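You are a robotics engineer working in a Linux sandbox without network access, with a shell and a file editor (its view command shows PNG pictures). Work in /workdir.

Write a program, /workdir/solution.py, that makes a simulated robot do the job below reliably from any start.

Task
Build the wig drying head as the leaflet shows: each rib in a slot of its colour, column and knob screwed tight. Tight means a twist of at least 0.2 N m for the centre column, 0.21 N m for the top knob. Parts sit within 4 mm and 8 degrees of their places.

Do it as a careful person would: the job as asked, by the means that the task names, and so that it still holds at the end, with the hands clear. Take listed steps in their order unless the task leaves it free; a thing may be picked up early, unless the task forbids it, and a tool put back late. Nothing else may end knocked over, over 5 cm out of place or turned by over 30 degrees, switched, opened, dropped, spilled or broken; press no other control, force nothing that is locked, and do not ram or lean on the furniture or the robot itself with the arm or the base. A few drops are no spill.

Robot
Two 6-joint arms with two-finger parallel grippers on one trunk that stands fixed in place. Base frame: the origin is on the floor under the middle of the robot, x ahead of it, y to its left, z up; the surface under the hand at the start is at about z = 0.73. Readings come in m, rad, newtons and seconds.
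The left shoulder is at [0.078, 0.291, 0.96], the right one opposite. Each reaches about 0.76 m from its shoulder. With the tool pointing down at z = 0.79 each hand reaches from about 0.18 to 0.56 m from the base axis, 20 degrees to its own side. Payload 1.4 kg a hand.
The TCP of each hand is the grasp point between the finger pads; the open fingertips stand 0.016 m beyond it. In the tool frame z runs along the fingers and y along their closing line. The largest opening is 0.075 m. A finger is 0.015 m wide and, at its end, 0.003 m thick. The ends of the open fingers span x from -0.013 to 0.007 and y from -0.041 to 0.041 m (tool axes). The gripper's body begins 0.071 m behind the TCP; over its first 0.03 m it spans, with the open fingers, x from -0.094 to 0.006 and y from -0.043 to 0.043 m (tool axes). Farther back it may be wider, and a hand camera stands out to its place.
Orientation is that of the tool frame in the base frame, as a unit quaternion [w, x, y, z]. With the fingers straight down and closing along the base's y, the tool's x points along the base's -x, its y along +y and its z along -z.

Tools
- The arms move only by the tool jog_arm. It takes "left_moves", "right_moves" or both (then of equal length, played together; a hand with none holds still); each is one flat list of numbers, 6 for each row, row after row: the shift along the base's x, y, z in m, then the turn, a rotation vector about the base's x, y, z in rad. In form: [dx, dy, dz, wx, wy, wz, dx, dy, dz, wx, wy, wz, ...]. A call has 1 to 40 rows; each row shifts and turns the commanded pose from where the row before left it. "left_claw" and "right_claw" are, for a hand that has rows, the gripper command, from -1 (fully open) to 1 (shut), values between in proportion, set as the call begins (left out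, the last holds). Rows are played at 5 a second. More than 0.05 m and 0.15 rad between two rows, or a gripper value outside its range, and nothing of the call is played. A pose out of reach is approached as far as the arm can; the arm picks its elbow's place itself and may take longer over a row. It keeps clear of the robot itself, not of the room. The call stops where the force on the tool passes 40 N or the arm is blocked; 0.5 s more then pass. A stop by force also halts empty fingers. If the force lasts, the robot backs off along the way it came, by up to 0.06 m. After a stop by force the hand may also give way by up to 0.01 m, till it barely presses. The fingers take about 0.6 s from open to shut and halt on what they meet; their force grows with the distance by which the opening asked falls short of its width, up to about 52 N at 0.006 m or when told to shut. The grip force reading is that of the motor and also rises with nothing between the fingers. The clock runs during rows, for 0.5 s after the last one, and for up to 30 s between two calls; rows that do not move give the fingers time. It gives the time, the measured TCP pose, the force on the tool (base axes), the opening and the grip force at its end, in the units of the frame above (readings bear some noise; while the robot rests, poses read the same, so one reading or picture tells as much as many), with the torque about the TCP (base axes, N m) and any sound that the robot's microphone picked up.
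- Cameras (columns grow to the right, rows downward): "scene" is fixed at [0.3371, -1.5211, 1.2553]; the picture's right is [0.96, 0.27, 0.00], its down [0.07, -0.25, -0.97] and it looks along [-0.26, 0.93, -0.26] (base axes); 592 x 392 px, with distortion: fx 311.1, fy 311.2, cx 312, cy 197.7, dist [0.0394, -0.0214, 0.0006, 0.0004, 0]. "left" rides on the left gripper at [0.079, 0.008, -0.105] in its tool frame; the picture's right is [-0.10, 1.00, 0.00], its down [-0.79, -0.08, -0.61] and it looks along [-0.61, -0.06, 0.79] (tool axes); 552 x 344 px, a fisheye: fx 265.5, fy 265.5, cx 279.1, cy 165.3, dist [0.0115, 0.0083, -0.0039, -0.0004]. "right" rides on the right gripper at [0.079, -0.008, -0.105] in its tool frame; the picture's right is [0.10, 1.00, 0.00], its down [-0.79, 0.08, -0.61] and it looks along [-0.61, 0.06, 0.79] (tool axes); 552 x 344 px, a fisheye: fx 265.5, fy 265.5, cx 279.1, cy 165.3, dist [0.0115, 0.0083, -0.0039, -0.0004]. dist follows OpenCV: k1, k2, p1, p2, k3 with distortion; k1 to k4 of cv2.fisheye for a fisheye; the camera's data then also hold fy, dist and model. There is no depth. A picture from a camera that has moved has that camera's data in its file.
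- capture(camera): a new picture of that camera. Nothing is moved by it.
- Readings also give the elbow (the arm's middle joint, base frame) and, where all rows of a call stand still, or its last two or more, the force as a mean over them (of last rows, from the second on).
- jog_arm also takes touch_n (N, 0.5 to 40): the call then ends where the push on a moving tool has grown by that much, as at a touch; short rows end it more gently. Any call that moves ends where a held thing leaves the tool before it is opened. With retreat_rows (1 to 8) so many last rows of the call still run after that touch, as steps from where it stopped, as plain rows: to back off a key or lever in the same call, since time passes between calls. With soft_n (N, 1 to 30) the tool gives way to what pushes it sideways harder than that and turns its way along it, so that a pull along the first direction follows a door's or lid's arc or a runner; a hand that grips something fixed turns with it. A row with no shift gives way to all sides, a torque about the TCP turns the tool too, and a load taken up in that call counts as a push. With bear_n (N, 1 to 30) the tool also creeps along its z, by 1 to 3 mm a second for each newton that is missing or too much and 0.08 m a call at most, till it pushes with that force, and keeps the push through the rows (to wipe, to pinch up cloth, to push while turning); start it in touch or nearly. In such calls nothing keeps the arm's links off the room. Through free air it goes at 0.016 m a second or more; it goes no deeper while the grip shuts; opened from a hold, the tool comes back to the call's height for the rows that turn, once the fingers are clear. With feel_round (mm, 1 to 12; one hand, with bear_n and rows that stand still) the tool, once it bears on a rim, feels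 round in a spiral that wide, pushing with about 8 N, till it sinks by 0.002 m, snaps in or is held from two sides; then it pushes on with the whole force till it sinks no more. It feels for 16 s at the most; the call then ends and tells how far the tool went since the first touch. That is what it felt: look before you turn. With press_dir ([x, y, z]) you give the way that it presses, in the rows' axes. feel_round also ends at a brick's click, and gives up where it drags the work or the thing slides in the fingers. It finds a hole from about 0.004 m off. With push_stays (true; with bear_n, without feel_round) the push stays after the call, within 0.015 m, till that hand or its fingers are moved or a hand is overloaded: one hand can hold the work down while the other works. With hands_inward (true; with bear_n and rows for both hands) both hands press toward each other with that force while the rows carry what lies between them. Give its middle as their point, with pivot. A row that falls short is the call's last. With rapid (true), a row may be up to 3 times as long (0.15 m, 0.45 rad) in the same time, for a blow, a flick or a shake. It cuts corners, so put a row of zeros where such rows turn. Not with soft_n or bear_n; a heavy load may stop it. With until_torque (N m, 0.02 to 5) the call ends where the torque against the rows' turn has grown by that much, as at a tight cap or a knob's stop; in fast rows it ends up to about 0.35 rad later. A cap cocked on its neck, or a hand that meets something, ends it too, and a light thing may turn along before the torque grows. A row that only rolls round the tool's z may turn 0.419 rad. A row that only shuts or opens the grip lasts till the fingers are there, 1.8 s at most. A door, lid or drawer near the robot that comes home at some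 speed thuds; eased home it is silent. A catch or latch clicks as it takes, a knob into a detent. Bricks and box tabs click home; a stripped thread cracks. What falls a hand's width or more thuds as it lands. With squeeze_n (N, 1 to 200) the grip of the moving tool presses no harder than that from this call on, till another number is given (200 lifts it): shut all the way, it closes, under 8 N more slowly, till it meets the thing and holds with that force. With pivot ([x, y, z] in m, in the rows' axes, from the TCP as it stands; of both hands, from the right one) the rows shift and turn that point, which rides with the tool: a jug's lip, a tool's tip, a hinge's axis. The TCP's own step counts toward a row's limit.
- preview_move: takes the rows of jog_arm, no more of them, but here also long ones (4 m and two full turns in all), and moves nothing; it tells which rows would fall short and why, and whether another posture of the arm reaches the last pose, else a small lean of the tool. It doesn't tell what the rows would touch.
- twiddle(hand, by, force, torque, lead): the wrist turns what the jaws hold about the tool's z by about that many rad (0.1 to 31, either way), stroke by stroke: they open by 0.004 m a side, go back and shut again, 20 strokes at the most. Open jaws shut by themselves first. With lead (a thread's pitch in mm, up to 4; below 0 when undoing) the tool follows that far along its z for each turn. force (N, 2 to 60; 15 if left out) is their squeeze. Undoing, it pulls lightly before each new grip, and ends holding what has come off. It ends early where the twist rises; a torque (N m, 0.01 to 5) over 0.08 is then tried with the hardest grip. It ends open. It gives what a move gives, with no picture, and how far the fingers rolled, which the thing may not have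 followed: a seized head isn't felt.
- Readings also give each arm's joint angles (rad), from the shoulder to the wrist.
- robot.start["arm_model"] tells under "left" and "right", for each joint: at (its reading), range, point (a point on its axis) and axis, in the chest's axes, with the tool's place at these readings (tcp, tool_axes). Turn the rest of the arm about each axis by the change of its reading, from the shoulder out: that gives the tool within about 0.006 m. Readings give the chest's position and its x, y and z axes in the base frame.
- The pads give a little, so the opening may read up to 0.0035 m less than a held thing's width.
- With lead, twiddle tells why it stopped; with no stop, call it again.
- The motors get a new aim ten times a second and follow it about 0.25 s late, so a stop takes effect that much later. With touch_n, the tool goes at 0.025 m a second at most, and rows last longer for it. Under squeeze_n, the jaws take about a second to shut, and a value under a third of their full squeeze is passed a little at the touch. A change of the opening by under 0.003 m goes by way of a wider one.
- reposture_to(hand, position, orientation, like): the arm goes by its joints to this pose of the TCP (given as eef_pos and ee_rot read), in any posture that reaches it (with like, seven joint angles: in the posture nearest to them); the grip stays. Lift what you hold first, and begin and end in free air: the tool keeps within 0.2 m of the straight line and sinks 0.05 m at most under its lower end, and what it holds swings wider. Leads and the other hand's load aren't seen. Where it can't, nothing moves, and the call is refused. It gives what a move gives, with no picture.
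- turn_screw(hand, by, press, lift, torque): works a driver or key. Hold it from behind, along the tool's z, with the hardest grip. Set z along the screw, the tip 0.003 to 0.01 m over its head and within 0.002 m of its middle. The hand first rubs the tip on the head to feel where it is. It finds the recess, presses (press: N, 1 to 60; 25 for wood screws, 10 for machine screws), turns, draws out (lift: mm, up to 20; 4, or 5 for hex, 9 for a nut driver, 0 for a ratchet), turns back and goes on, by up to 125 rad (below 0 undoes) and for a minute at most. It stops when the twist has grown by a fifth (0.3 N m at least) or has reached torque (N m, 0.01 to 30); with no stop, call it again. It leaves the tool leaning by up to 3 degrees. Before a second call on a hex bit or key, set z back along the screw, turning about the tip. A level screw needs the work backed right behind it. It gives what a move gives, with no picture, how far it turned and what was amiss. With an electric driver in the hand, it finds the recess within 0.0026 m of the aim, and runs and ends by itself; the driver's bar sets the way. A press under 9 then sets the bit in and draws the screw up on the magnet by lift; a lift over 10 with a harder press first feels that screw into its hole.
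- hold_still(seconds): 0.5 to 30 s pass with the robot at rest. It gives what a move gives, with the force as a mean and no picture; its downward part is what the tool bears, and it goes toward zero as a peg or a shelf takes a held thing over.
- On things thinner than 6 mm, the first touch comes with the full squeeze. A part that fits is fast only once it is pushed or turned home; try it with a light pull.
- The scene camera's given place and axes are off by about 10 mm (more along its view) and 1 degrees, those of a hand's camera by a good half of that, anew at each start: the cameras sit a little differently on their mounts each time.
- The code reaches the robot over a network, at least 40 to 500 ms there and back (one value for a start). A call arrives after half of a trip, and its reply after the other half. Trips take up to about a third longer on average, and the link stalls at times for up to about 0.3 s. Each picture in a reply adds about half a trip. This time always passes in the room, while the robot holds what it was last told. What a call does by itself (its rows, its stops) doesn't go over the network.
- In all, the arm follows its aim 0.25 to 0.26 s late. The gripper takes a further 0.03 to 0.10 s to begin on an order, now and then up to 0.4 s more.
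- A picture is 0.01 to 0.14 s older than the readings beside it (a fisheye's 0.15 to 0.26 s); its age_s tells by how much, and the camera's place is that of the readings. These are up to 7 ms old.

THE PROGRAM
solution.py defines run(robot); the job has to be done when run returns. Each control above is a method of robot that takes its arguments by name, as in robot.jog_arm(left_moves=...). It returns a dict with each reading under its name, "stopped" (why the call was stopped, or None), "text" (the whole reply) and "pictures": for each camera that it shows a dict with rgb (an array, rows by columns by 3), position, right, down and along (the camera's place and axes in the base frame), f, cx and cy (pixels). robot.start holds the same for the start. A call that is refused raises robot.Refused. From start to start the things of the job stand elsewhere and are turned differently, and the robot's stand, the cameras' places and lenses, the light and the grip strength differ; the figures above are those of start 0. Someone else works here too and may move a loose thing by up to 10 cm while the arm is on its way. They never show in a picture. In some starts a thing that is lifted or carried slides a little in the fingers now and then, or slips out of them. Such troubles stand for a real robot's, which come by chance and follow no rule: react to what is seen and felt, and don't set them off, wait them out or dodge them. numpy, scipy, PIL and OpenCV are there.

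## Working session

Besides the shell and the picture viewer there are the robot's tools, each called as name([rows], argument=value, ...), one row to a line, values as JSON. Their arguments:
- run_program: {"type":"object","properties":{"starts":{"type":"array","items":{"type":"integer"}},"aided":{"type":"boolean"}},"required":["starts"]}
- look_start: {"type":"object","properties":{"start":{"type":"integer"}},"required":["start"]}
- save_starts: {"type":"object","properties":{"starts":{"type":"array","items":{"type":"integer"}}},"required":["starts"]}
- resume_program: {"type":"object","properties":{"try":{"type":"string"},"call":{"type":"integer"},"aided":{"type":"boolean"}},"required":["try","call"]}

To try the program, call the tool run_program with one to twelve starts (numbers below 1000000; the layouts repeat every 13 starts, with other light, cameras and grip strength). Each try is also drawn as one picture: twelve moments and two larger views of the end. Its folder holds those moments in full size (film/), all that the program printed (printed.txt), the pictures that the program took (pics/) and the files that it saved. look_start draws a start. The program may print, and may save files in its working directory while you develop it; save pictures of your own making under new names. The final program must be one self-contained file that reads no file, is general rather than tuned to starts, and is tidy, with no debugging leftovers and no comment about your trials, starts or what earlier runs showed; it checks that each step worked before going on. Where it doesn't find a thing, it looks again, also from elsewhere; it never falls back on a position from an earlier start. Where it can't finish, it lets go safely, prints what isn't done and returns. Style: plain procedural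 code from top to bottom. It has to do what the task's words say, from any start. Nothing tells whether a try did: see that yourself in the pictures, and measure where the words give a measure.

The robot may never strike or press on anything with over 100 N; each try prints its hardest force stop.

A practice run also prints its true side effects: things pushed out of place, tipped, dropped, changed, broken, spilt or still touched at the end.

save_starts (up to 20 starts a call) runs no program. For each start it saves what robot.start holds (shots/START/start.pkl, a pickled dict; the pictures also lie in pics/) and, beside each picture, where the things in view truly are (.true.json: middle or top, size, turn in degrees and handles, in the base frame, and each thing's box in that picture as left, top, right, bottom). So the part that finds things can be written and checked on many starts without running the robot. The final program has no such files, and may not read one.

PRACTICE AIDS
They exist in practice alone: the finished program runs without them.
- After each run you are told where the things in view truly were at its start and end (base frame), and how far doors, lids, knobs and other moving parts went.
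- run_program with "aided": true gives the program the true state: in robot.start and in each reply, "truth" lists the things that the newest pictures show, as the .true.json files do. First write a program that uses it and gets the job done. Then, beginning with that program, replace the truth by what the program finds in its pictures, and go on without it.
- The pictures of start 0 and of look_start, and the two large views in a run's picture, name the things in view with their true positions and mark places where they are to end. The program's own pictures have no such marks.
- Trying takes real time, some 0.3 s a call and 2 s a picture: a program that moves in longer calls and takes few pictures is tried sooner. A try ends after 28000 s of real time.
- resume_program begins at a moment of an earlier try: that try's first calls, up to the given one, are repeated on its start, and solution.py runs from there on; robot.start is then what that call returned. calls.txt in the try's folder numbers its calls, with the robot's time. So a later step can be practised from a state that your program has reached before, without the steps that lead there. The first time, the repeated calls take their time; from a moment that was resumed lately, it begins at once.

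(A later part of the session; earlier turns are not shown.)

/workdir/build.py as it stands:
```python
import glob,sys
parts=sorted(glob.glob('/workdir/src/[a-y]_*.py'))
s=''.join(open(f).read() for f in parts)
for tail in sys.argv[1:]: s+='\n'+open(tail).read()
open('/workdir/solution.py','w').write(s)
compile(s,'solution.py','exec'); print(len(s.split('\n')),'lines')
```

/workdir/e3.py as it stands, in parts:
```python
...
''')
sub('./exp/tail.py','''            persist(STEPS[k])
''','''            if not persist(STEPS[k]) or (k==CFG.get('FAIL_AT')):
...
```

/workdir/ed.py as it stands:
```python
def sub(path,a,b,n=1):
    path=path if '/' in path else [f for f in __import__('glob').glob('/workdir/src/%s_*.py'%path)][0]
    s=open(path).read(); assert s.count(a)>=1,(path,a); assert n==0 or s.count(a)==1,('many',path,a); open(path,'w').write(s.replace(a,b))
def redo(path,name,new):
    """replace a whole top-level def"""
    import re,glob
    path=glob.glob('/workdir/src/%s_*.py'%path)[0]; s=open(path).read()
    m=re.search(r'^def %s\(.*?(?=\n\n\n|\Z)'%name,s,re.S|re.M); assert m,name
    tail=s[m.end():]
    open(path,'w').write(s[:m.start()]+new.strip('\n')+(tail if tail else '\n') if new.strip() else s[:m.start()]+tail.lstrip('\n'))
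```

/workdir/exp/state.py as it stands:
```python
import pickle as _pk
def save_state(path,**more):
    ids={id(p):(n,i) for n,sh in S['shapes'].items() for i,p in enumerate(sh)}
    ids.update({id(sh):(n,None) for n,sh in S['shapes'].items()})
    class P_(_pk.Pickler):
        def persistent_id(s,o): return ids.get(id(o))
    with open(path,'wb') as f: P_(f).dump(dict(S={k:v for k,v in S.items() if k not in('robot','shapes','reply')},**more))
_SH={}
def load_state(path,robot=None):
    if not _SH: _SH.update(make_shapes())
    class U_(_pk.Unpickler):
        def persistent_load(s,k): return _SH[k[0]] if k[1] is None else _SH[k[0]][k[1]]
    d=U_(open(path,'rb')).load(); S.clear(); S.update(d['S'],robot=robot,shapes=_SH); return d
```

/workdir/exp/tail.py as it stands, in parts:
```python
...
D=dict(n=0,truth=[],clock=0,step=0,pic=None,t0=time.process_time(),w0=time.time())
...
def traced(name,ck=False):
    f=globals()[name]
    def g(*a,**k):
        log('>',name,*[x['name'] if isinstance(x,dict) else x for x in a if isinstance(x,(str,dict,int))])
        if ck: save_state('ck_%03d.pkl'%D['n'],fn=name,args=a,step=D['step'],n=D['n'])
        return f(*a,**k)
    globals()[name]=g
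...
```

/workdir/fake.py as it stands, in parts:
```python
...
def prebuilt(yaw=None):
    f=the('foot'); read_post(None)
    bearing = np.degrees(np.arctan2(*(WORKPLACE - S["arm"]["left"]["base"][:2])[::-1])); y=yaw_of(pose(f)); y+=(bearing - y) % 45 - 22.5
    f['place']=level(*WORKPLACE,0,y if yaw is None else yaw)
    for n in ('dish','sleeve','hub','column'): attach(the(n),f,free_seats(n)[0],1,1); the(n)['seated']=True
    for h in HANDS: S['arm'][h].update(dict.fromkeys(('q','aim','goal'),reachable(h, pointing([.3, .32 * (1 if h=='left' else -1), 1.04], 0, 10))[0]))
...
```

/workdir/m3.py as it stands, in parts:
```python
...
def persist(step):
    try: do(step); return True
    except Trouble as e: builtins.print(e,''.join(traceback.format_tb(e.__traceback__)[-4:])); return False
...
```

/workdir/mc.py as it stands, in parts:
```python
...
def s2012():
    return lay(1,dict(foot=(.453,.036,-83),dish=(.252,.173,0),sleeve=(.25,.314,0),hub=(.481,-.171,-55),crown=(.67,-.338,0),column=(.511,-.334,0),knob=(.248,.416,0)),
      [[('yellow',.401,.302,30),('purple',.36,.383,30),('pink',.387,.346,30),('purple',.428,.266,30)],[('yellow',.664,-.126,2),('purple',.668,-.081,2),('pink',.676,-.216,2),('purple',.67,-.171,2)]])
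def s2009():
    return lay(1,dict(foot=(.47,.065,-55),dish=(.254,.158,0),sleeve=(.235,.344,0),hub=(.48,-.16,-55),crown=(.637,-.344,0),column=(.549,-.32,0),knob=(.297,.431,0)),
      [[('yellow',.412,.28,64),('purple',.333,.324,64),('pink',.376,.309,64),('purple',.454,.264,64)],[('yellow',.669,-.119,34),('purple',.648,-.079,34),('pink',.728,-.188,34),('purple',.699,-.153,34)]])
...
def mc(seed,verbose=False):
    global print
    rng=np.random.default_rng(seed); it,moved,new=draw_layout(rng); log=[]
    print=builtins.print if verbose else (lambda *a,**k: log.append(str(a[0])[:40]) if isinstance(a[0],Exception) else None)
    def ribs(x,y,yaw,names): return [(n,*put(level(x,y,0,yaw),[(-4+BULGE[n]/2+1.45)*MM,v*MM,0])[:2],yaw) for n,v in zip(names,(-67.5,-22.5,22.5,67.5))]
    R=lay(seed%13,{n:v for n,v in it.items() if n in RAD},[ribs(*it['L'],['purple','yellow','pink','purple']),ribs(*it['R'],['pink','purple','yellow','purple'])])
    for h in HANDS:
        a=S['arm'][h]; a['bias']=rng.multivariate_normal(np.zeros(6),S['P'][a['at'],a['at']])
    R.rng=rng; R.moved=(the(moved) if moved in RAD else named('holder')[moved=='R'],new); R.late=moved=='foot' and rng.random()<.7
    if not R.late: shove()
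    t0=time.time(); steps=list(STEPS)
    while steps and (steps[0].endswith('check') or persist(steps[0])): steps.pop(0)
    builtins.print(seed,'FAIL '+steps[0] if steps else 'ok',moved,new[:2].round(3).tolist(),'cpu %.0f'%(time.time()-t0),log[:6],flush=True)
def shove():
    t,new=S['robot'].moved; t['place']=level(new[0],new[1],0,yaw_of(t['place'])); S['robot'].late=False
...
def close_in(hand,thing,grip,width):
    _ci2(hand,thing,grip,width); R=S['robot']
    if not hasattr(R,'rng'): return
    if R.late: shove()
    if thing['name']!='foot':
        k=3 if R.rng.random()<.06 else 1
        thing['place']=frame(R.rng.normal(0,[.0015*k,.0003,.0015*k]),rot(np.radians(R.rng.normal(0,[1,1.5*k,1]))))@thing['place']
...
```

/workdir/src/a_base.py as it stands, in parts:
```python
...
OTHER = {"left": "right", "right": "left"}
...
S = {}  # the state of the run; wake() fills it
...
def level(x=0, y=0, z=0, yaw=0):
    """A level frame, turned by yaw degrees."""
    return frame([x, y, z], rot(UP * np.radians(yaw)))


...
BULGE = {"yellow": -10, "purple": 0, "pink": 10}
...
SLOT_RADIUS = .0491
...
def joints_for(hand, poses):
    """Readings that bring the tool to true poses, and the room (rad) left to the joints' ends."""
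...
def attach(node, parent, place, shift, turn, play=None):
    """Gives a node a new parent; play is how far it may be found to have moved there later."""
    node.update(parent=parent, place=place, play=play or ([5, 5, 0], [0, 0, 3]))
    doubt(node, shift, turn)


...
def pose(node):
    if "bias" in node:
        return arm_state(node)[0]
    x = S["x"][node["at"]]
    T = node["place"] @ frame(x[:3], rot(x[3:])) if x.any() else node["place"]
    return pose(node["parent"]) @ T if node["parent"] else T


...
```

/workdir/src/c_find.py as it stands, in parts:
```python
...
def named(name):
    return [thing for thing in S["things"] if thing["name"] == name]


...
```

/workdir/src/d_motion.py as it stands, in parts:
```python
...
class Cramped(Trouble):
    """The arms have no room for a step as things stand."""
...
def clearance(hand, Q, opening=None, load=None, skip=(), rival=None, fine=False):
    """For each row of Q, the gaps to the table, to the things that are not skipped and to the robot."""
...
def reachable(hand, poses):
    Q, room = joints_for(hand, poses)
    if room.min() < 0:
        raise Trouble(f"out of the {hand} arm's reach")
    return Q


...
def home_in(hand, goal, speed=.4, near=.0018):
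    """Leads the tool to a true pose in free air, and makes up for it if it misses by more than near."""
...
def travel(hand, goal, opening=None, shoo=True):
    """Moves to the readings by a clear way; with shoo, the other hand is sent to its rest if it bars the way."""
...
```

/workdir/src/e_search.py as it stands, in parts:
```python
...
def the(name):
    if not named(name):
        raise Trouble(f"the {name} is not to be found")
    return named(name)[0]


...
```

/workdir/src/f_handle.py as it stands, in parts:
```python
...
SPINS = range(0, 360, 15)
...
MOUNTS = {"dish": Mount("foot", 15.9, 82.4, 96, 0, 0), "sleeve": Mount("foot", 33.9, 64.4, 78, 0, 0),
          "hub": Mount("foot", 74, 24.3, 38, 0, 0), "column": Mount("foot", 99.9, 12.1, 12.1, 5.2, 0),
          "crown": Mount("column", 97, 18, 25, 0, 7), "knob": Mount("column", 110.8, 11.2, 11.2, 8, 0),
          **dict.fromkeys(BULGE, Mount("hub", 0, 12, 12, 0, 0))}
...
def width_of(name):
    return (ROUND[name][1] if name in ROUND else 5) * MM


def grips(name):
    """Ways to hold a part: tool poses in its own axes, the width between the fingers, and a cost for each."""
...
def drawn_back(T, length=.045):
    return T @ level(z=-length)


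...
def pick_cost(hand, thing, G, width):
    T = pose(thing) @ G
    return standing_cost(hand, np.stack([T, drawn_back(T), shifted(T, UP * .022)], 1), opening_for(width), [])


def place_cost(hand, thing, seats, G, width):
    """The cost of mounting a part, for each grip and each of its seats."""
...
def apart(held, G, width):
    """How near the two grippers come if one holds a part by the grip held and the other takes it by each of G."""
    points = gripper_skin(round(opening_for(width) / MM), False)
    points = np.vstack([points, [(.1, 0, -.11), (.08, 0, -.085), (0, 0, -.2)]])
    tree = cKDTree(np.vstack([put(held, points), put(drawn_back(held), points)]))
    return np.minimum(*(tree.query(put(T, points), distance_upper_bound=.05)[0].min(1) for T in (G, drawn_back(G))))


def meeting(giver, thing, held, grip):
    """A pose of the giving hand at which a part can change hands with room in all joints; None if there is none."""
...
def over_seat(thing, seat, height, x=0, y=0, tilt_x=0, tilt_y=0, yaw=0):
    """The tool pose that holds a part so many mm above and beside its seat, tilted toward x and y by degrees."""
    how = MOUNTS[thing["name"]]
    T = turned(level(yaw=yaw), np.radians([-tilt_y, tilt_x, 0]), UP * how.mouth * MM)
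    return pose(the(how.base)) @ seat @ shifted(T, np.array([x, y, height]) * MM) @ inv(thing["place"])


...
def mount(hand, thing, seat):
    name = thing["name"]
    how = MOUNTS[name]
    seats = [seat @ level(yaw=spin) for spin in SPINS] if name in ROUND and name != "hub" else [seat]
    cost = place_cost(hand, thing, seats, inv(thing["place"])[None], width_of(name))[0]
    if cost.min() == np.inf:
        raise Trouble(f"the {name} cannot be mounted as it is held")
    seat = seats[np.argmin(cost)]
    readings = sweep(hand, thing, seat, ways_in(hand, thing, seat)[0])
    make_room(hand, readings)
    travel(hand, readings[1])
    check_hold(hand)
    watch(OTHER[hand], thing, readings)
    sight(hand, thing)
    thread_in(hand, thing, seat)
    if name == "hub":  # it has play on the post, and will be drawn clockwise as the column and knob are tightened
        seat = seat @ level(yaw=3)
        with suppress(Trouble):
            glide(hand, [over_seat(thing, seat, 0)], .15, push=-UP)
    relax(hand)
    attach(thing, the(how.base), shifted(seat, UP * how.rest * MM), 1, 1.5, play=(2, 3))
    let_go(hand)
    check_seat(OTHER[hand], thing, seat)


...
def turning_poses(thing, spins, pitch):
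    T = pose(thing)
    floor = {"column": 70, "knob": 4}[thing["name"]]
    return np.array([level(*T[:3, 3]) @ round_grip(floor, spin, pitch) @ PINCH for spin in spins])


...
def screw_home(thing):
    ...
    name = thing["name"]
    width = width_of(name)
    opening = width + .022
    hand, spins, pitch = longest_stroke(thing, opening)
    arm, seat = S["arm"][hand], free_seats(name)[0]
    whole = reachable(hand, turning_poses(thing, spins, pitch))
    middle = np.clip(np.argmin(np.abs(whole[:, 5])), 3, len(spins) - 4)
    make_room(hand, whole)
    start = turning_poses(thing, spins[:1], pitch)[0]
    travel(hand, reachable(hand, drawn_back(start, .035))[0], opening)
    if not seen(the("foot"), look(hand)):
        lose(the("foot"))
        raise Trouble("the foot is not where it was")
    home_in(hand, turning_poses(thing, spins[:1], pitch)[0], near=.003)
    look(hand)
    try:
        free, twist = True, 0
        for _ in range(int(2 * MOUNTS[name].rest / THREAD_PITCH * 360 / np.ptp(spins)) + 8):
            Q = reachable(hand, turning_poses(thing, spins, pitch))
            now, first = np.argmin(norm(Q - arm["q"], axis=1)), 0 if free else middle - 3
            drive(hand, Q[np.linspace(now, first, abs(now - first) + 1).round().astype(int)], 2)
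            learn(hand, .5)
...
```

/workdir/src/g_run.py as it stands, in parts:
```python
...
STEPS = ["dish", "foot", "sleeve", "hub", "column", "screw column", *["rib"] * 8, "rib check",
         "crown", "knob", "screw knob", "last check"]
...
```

```bash
cd /workdir && python3 - <<'E'
from ed import *
sub('f','''    start = turning_poses(thing, spins[:1], pitch)[0]
    travel(hand, reachable(hand, drawn_back(start, .035))[0], opening)
''','''    above, room = joints_for(hand, [drawn_back(turning_poses(thing, spins, pitch + more), .035) for more in (0, 12)])
    entry = np.argmax(room.clip(max=.04))
    travel(hand, above[entry], opening)
''')
sub('f','home_in(hand, turning_poses(thing, spins[:1], pitch)[0], near=.003)','home_in(hand, turning_poses(thing, spins, pitch)[entry % len(spins)], near=.003)')
sub('./mc.py','''    t0=time.time(); steps=list(STEPS)
''','''    t0=time.time(); steps=list(STEPS)
    for t in S['things']:
        if t['name'] in ('pink','crown') and pose(t)[1,3]<.1 and pick_cost('right',t,*grips(t['name'])[:2]).min()==np.inf: return
''')
E
(timeout 575 python3 mc.py 100 400 2 > v/mc0.txt 2>&1 &) ; (for s in 1 23; do python3 mc.py $s $((s+1)); done; timeout 480 python3 mc.py 101 400 2) > v/mc1.txt 2>&1; cat v/mc0.txt v/mc1.txt | grep -c ok;  cat v/mc0.txt v/mc1.txt | grep -v '\[\]$'| cut -c1-260
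```

```text
30
128 ok knob [0.184, 0.477] cpu 33 ['no room to start the knob']
101 ok column [0.494, -0.322] cpu 39 ['no room to start the knob']
```

```bash
cd /workdir && cat > m8.py <<'E'
exec(open('/workdir/mc.py').read())
_wi=ways_in
def ways_in(hand,thing,seat):
    try: return _wi(hand,thing,seat)
    except Cramped:
        P=builtins.print; how=MOUNTS[thing['name']]
        seats=[seat@level(yaw=s) for s in SPINS]; c=place_cost(hand,thing,seats,inv(thing['place'])[None],width_of(thing['name']))[0]; P(hand,c, 'pitch',np.degrees(np.arccos(-thing['place'][2,2])))
        for hgt in (how.rest,how.free+15): P(joints_for(hand,over_seat(thing,seat,hgt)))
        for x,y in ((1,0),(0,1),(-1,0),(0,-1)): q,r=joints_for(hand,over_seat(thing,seat,how.free+7,0,0,2.3*x,2.3*y,10)); P(q,r,clearance(hand,q,skip=[thing],load=np.zeros((0,3)))*1e3)
        ok=[]
        for s,cc in zip(seats,c):
            try: ok.append(len(_wi(hand,thing,s)) if cc<np.inf else -1)
            except Cramped: ok.append(0)
        P(ok); raise
mc(int(sys.argv[1]))
E
python3 m8.py 128 > v/o1.txt & python3 m8.py 101; wait; cat v/o1.txt
```

```text
left [0.77  inf  inf  inf  inf  inf  inf  inf 0.82 1.68  inf  inf  inf  inf  inf  inf  inf  inf  inf  inf  inf  inf 1.65 0.79] pitch 18.199384948232115
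(array([[0.54, 0.12, 1.77, 1.1 , 1.32, 1.87]]), array([0.19]))
(array([[0.54, 0.11, 1.71, 1.17, 1.32, 1.87]]), array([0.19]))
[[0.55 0.02 1.86 1.03 1.33 2.06]] [-0.] [[174.    15.1  172.84]]
[[0.58 0.02 1.84 1.05 1.39 2.08]] [-0.02] [[174.    14.95 173.63]]
[[0.58 0.07 1.77 1.12 1.38 2.08]] [-0.02] [[174.    15.25 177.09]]
[[0.55 0.07 1.79 1.1  1.32 2.06]] [0.] [[174.    15.4  176.03]]
[0, -1, -1, -1, -1, -1, -1, -1, 1, 1, -1, -1, -1, -1, -1, -1, -1, -1, -1, -1, -1, -1, 4, 4]
101 ok column [0.494, -0.322] cpu 44 ['no room to start the knob']
left [0.8   inf  inf  inf  inf  inf  inf  inf 0.82 0.88  inf  inf  inf  inf  inf  inf  inf  inf  inf  inf  inf  inf  inf 0.88] pitch 18.227475067336254
(array([[0.52, 0.24, 1.71, 1.12, 1.27, 1.87]]), array([0.19]))
(array([[0.52, 0.24, 1.65, 1.19, 1.27, 1.87]]), array([0.19]))
[[0.52 0.17 1.78 1.08 1.25 2.06]] [0.] [[174.   14.5 180.1]]
[[0.54 0.13 1.82 1.03 1.3  2.07]] [-0.01] [[174.    14.6  179.51]]
[[0.56 0.17 1.75 1.1  1.34 2.09]] [-0.03] [[174.    14.65 179.62]]
[[0.53 0.2  1.72 1.14 1.29 2.07]] [-0.01] [[174.    14.19 180.22]]
[0, -1, -1, -1, -1, -1, -1, -1, 2, 2, -1, -1, -1, -1, -1, -1, -1, -1, -1, -1, -1, -1, -1, 4]
128 ok knob [0.184, 0.477] cpu 40 ['no room to start the knob']
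```

```bash
cd /workdir && python3 - <<'E'
from ed import *
sub('f','''    seat = seats[np.argmin(cost)]
''','''    seat = seats[np.argmin(cost + sum(np.roll(cost, -k).clip(max=1.5) / k for k in (1, 2)))]  # with room to turn in
''')
sub('./mc.py',"k=3 if R.rng.random()<.06 else 1","k=4 if R.rng.random()<.2 else 1")
E
cat > m9.py <<'E'
exec(open('/workdir/mc.py').read())
P=builtins.print
if sys.argv[1]=='a':
    R=s2009(); R.rng=np.random.default_rng(1); R.late=True; R.moved=(the('foot'),(.548,.034))
    for st in STEPS[:3]: P(st,persist(st),pose(the('foot'))[:2,3]*1e3,pose(the('dish'))[:3,3]*1e3)
    R=s2009(); R.rng=np.random.default_rng(1); R.late=True; R.moved=(the('foot'),(.585,.034))
    for st in STEPS[:3]: P(st,persist(st),pose(the('foot'))[:2,3]*1e3,pose(the('dish'))[:3,3]*1e3)
else:
  G,w,_=grips('pink')
  for i in (2*26+6,1*26+4,2*26+13+5,3*26+7,0*26+8,2*26+9):
    R=s2012(); prebuilt(-70); the('foot')['place']=level(.327,.037,0,-70)
    hub=the('hub'); rs=[t for t in S['things'] if t['name'] in BULGE and pose(t)[1,3]<0]
    for t,k in zip([rs[0],rs[1],rs[3]],(4,5,3)): attach(t,hub,level(yaw=45*k)@level(SLOT_RADIUS),.4,1); t['seated']=True
    attach(rs[2],S['tool']['right'],inv(G[i]@level(-.003,0,.004)),1,1); S['held']['right']=rs[2]; S['arm']['right'].update(width=.005,opening=.004); R.open['right']=.004
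    if i%26>12: t=[t for t in named('pink') if t is not rs[2]][0]; attach(t,hub,level(yaw=45*6)@level(SLOT_RADIUS),.4,1); t['seated']=True
    P(i,persist('rib'))
E
python3 m9.py a > v/o1.txt & python3 m9.py b | cut -c1-110; wait; cut -c1-110 v/o1.txt
```

```text
   ways 2
   put  r slot 20 pitch 40 head 20 room [1.12] gaps [147.3    8.28 106.58] eye [-125.65  244.42  129.13]
58 True
   take l pink at [-0.  0.  3.] pitch 94 head -129 [0.34 0.03 1.09] room [0.48]
the pink has to change hands once more
   take r pink at [25. -0. 94.] pitch 91 head 37 [ 0.43 -0.08  1.11] room [0.3]
      way 0.9 s 8
   ways 2
   put  r slot -160 pitch 20 head 20 room [0.77] gaps [149.29  29.59  83.24] eye [-82.01 255.8   79.4 ]
30 True
   take l pink at [-0.  0.  3.] pitch 95 head -44 [ 0.47 -0.06  1.07] room [0.39]
the pink has to change hands once more
   take r pink at [21.  0. 94.] pitch 68 head 41 [ 0.41 -0.1   1.05] room [0.4]
   ways 1
   put  r slot 20 pitch 20 head 20 room [0.56] gaps [149.29  20.64 146.39] eye [-121.55  246.29  152.93]
70 True
   take l pink at [6. 0. 5.] pitch 88 head -140 [0.3  0.02 1.08] room [0.27]
the pink has to change hands once more
   take r pink at [25. -0. 94.] pitch 98 head 12 [ 0.41 -0.05  1.13] room [0.59]
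      way 0.4 s 4
   ways 2
   put  r slot -160 pitch 20 head 20 room [0.77] gaps [149.29  29.59  83.24] eye [-58.2  271.36 180.31]
85 True
   take l pink at [3. 0. 4.] pitch 93 head -113 [ 0.37 -0.05  1.12] room [0.76]
the pink has to change hands once more
   take r pink at [25. -0. 94.] pitch 96 head 34 [ 0.36 -0.01  1.12] room [0.57]
   ways 2
   put  r slot -160 pitch 20 head 20 room [0.77] gaps [149.29  29.59  83.24] eye [-62.28 255.31  97.59]
8 True
   take l pink at [-0.  0.  3.] pitch 85 head -73 [0.37 0.03 1.15] room [0.85]
the pink has to change hands once more
   take r pink at [25. -0. 94.] pitch 94 head 24 [ 0.41 -0.12  1.11] room [0.35]
      way 1.2 s 4
   ways 2
   put  r slot -160 pitch 20 head 20 room [0.77] gaps [149.29  29.59  83.24] eye [-65.14 254.79 137.82]
61 True
   take l dish at [ 2. -2. 25.] pitch 20 head -45 [0.26 0.16 0.76] room [0.7]
   ways 1
   put  l slot -100 pitch 19 head -144 room [0.17] gaps [ 21.42   5.75 182.59] eye [-151.73 -352.87  104.87]
dish True [548.  34.] [548.   34.  745.9]
   take l foot at [-4.  0. 83.] pitch 25 head -55 [0.55 0.04 0.81] room [0.43]
      way 0.5 s 5
foot True [323.91  39.82] [323.91  39.82 745.9 ]
   take l sleeve at [ 2.  2. 39.] pitch 20 head 45 [0.24 0.35 0.77] room [0.8]
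   ways 4
   put  l slot -10 pitch 19 head 34 room [0.64] gaps [ 55.26   9.05 120.96] eye [ -14.78 -268.73  119.38]
sleeve True [323.91  39.82] [323.91  39.82 745.9 ]
   take l dish at [ 2. -2. 25.] pitch 20 head -45 [0.26 0.16 0.76] room [0.7]
the dish cannot be mounted as it is held
no way to take the dish to its place
   take l foot at [-5.  0. 82.] pitch 35 head -55 [0.58 0.04 0.81] room [0.49]
   take l dish at [ 3.  2. 25.] pitch 20 head 17 [0.26 0.16 0.76] room [0.85]
   ways 4
   put  l slot 5 pitch 19 head 34 room [0.66] gaps [ 23.24   7.5  126.11] eye [ -66.27 -252.1   135.3 ]
dish True [343.91  19.82] [343.91  19.82 745.9 ]
   take l foot at [ 0.  0. 84.] pitch 0 head 20 [0.34 0.02 0.81] room [0.64]
foot True [319.54  34.09] [319.54  34.09 745.9 ]
   take l sleeve at [ 2.  2. 39.] pitch 20 head 45 [0.24 0.35 0.77] room [0.8]
      way 0.6 s 4
   ways 4
   put  l slot -11 pitch 23 head 28 room [0.66] gaps [ 56.88   8.29 122.84] eye [ -37.98 -247.73  167.53]
sleeve True [319.54  34.09] [319.54  34.09 745.9 ]
```

```bash
cd /workdir && (nohup python3 mc.py 200 900 > v/mc0.txt 2>&1 &); cat exp/tail.py; cat smoke.py; cat lg3.sh
```

```text
import os, time, traceback
exec(open('/workdir/exp/state.py').read())
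_src=open('/workdir/dev.py').read()
exec(_src[_src.index("NAMES="):_src.index("def truth_of")]+_src[_src.index("def draw("):_src.index("def tile(")])
np.set_printoptions(precision=1, suppress=True, linewidth=200)
D=dict(n=0,truth=[],clock=0,step=0,pic=None,t0=time.process_time(),w0=time.time())
_log=open('log.txt','w')
import builtins
def log(*a): builtins.print('%4d %4.0f'%(D['n'],D['clock']),*a,file=_log,flush=True)
_print=builtins.print
def say(*a): log(*a); _print(D['n'],*a)
class Wrap:
    def __init__(s,r): s.r=r; s.start=r.start; s.Refused=r.Refused
    def __getattr__(s,name):
        def f(**k):
            D['n']+=1; r=getattr(s.r,name)(**k); D['clock']=r.get('clock',D['clock'])
            if name=='capture': D['pic']=r['pictures'][k['camera']]; D['truth']=r.get('truth',[])
            elif name=='preview_move':
                if 'fall short' in r['text']: log('PREVIEW',r['text'][r['text'].find('(row'):][:100])
            else:
                h=k.get('hand') or ('left' if 'left_moves' in k else 'right')
                log('   ',name,h[0],len(k.get(h+'_moves',[]))//6,np.array(r[h+'_eef_pos'])*1e3,'F',np.array(r[h+'_ft_force']),'op %.1f'%(r[h+'_opening']*1e3),'Tz %.2f g %.0f'%(r[h+'_torque'][2],r[h+'_finger_force']) if 'squeeze_n' in k or D.get('twist') else '',r['stopped'] or '',
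                    ' | '.join(l for l in r['text'].split('\n') if l and not l.startswith(('left_','right_','clock','chest','truth')))[:400])
            return r
        return f
def true_of(t):
    c=[u for u in D['truth'] if NAMES.get(u['name'])==t['name']]
    if not c: return None
    P=t['shape'][0]['corners'] if t['name']!='foot' and t['name']!='column' else np.vstack([p['corners'] for p in t['shape']])
    m=put(pose(t),(P.min(0)+P.max(0))/2); u=min(c,key=lambda u:norm(m-u['centre']))
    return (m-u['centre'])*1e3,u
_look=look
def look(hand):
    path='look_%03d.pkl'%(D['n']+1); save_state(path,hand=hand)
    before={id(t):pose(t) for t in S['things']}
    v=_look(hand); _pk.dump((D['pic'],D['truth']),open(path.replace('look','pic'),'wb'))
    cv2.imwrite('o_%03d.jpg'%D['n'],draw(D['pic']['rgb'],v,v['edges'] if len(S['things'])==len(before) and all(id(t) in before for t in S['things']) else None,2,'%d %s'%(D['n'],hand)))
    out=[]
    for e in v['edges']:
        t=e['node']; s='%s %d'%(t['name'][:4],e['support']*100)
        if t['name'] in BULGE and t['parent'].get('name')=='holder': s='%s%d'%(t['name'][:2],e['support']*10)
        elif 'shape' in t and true_of(t) and norm(true_of(t)[0])<300: s+=' e'+str(true_of(t)[0].round()).replace('.','')
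        out.append(s)
    log('look',hand[0],'; '.join(out),*(['| missing']+[t['name'] for t in S['missing']] if S['missing'] else []))
    return v
def traced(name,ck=False):
    f=globals()[name]
    def g(*a,**k):
        log('>',name,*[x['name'] if isinstance(x,dict) else x for x in a if isinstance(x,(str,dict,int))])
        if ck: save_state('ck_%03d.pkl'%D['n'],fn=name,args=a,step=D['step'],n=D['n'])
        return f(*a,**k)
    globals()[name]=g
for _n in ('install','mount','screw_home','hand_over','bring_foot','inspect_post','take_stock','check_head','set_upright'):
    if _n in globals(): traced(_n,True)
for _n in ('pick','thread_in','push_home','lift_out','watch','rest','look_at','lose','write_off','check_seat','caught'):
    if _n in globals(): traced(_n)
_lo=look_over
def look_over():
    r=_lo(); log('LEANS',np.array([np.degrees(t['place'][2,1]) for t in sorted([t for t in S['things'] if t['name'] in BULGE and t['seated']],key=lambda t:round(yaw_of(t['place'])/45)%8)]),'true',[round(u['tilt']) for u in D['truth'] if NAMES.get(u['name']) in BULGE],'unseen',[t['name'] for t in r[1]]); return r
_tw=twist_up
def twist_up(*a):
    D['twist']=1; r=_tw(*a); D['twist']=0; log('twist',r); return r
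_st=standing
def standing(*a):
    r=_st(*a); m='standing %s lean %.1f'%r
    if D.get('last')!=m: log(m)
    D['last']=m; return r
_fo=follow
def follow(hand,thing,seat,way,speed):
    if CFG.get('SPLIT') and len(way)>3 and way[0,3]>2:
        k={5:4,7:4,9:4}[len(way)]
        for part in (way[:1],way[1:k-1],way[k-1:k],way[k:]):
            _fo(hand,thing,seat,part,speed); log('   want',part[-1,[1,2,0]],'is %s lean %.1f'%_st(thing,seat))
    else: _fo(hand,thing,seat,way,speed)
def print(*a):
    say(*a)
    if a and isinstance(a[0],Exception): log(''.join(traceback.format_tb(a[0].__traceback__)[-3:]))
_tk=take_stock
def take_stock():
    _tk()
    for t in list(S['missing']):
        if t['name'] in BULGE and CFG.get('SKIP_RIBS'):
            S['missing']=without(S['missing'],t); c=t['area'][0]; D['skip']=1
            for h in HANDS:
                with suppress(Trouble): look_at(h,np.c_[c+S['dice'].uniform(-.11,.11,(80,2)),np.full(80,TABLE+.02)])
            say('DROPPED',t['name'],[u for u in D['truth'] if NAMES.get(u['name'])==t['name'] and u['tilt']>8])
def topple(count):
    """dev only: leans some seated ribs, without telling the model"""
    ribs=[t for t in S['things'] if t['name'] in BULGE and t['seated']]; dice=np.random.default_rng(int(D['clock']*10))
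    for i in dice.permutation(len(ribs))[:count]:
        rib=ribs[i]; hub, seat = the("hub"), level(yaw=45 * round(yaw_of(rib["place"]) / 45)) @ level(SLOT_RADIUS)
        G, width, _ = grips(rib["name"]); costs = {hand: pick_cost(hand, rib, G, width) for hand in HANDS}
        hand = min(HANDS, key=lambda h: costs[h].min()); s=dice.choice([-1,1]); log('TOPPLE',round(yaw_of(rib["place"]) / 45)%8,rib['name'],s)
        try:
            take_hold(hand,rib,G[np.argmin(costs[hand])])
            try:
                glide(hand,[over_seat(rib,seat,0,0,0,0,s*6)],.15); relax(hand)
            finally:
                attach(rib, hub, seat, .4, 1, play=(.3, 1)); let_go(hand)
        except Trouble as e: log('topple failed',e)
CFG={}; exec(open('/workdir/exp/cfg.py').read(),globals(),CFG)
def run(robot):
    R=Wrap(robot); first=0
    if CFG.get('SPLIT')==.5: CFG['SPLIT']=int(robot.start['left_eef_pos'][0]*1e4)%2
    try:
        if CFG.get('LOAD'):
            d=load_state(CFG['LOAD'],R); D['n']=d['n']; first=D['step']=d['step']
            if 'resume' in CFG: CFG['resume'](d)
        else:
            wake(R); survey()
            for name in CFG.get('PUTDOWN',()):
                thing=the(name); G,width,liking=grips(name); costs={h:pick_cost(h,thing,G,width)+liking/2 for h in HANDS}; h=min(HANDS,key=lambda h:costs[h].min())
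                try: pick(h,thing,G[np.argmin(costs[h])]); put_down(h); look(h); say('put down',name,pose(thing)[:3,3]*1e3,[(u['centre'],u['tilt']) for u in D['truth'] if NAMES.get(u['name'])==name and norm(np.array(u['centre'])-pose(thing)[:3,3])<.12])
                except Trouble as e: say(name,e)
        for k in range(first,CFG.get('UNTIL',len(STEPS))):
            D['step']=k
            if STEPS[k] in CFG.get('TOPPLE',{}): topple(CFG['TOPPLE'][STEPS[k]])
            if STEPS[k]=='rib' and not [t for t in S['things']+S['missing'] if t['name'] in BULGE and not t['seated']]: continue
            if not (persist(STEPS[k]) or STEPS[k]=='rib check') or (k==CFG.get('FAIL_AT')):
                for h in HANDS:
                    if S['held'][h] is not None: put_down(h)
                raise RuntimeError('gave up at '+STEPS[k])
            log('done',k,STEPS[k],'clock %.0f cpu %.0f real %.0f'%(D['clock'],time.process_time()-D['t0'],time.time()-D['w0']))
            if time.time()-D['w0']>CFG.get('REAL',1e9): raise RuntimeError('dev time is up')
        for h in HANDS: rest(h)
        say('ALL DONE clock %.0f'%D['clock'])
    except Exception:
        log(traceback.format_exc()); say(traceback.format_exc()[-200:])
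    save_state('end.pkl',n=D['n'],step=D['step'],fn='end')
"""runs solution.py's tail offline: kinematic robot, pictures replayed from a run"""
import sys,os,pickle,glob,runpy,numpy as np
os.makedirs('/tmp/smoke',exist_ok=True); os.chdir('/tmp/smoke')
G=runpy.run_path('/workdir/solution.py'); g=G['run'].__globals__
pics=[pickle.load(open(f,'rb')) for f in sorted(glob.glob('/workdir/runs/028_start9/pic_*.pkl'))[:6]]
class R:
    class Refused(Exception): pass
    start=pickle.load(open('/workdir/shots/9/start.pkl','rb')); n=0
    def capture(s,camera):
        if not pics: raise RuntimeError('smoke test over')
        p,t=pics.pop(0); return {'pictures':{camera:p},'truth':t}
    def preview_move(s,**k): return {'text':'ok'}
    def jog_arm(s,**k):
        r={'stopped':None,'text':'','clock':1}
        for h in g['HANDS']:
            a=g['S']['arm'][h]; q=a['goal']; T=g['chain'](h,q[None])[0][0]; x,y,z,w=g['Rotation'].from_matrix(T[:3,:3]).as_quat()
            r.update({h+'_joint angles':np.insert(q,2,0),h+'_eef_pos':T[:3,3],h+'_ee_rot':[w,x,y,z],h+'_opening':.075,h+'_ft_force':[0,0,0],h+'_torque':[0,0,0],h+'_finger_force':0})
        return r
G['run'](R()); print(open('log.txt').read()[:1500])
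#!/bin/bash
./lg.sh $1 $2 $3 600 | grep -v "File\|standing\| want" | sed -E 's/; (hold|knob|crow|slee|colu|hub|purp|pink|yell|dish|foot) [0-9]+( e\[[^]]*\])?//g; s/fing [0-9]+; //; s/\.[0-9]* /  /g; s/\.[0-9]*\]/]/g; s/ +/ /g; s/\[ /[/g; s/hand out of reach, approached as far as the arm can//' | cut -c1-${4:-150}
```

```bash
cd /workdir && python3 - <<'E'
from ed import *
sub('./exp/tail.py','''CFG={}; exec(''','''_wi=ways_in
def ways_in(hand,thing,seat):
    if 'cramp' not in thing:
        thing['cramp']=np.random.default_rng(int(D['clock']*100)).random()<CFG.get('CRAMP',{}).get(thing['name'],0)
        if thing['cramp']: raise Cramped('FORCED cramp '+thing['name'])
    return _wi(hand,thing,seat)
_ch=choose
def choose(thing,seats):
    plan,seat=_ch(thing,seats)
    if thing['name'] in BULGE and 'tab' not in thing:
        thing['tab']=np.random.default_rng(int(D['clock']*100)).random()<CFG.get('TAB',0)
        G=grips(thing['name'])[0][-9:]; h,g=plan[0]
        for grip in S['dice'].permutation(G[apart(g,G,.005)>.03]) if thing['tab'] else ():
            if meeting(h,thing,g,grip) is not None: return [plan[0],(OTHER[h],grip)],None
    return plan,seat
for _n in ('put_down','ease'): traced(_n,True)
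CFG={}; exec(''')
E
cat > exp/cfg.py <<'E'
SPLIT=0
SKIP_RIBS=1
REAL=3600
CRAMP=dict(dish=1,sleeve=.3,hub=.5,column=.5,crown=.5,knob=.5)
TAB=.3
E
python3 build.py exp/tail.py; python3 smoke.py | head -5; cat v/mc0.txt | cut -c1-200
```

```text
2395 lines
21 ~~~~~~^^^^^
  File "/workdir/smoke.py", line 10, in capture
    if not pics: raise RuntimeError('smoke test over')
                 ^^^^^^^^^^^^^^^^^^^^^^^^^^^^^^^^^^^^^
RuntimeError: smoke test over
```

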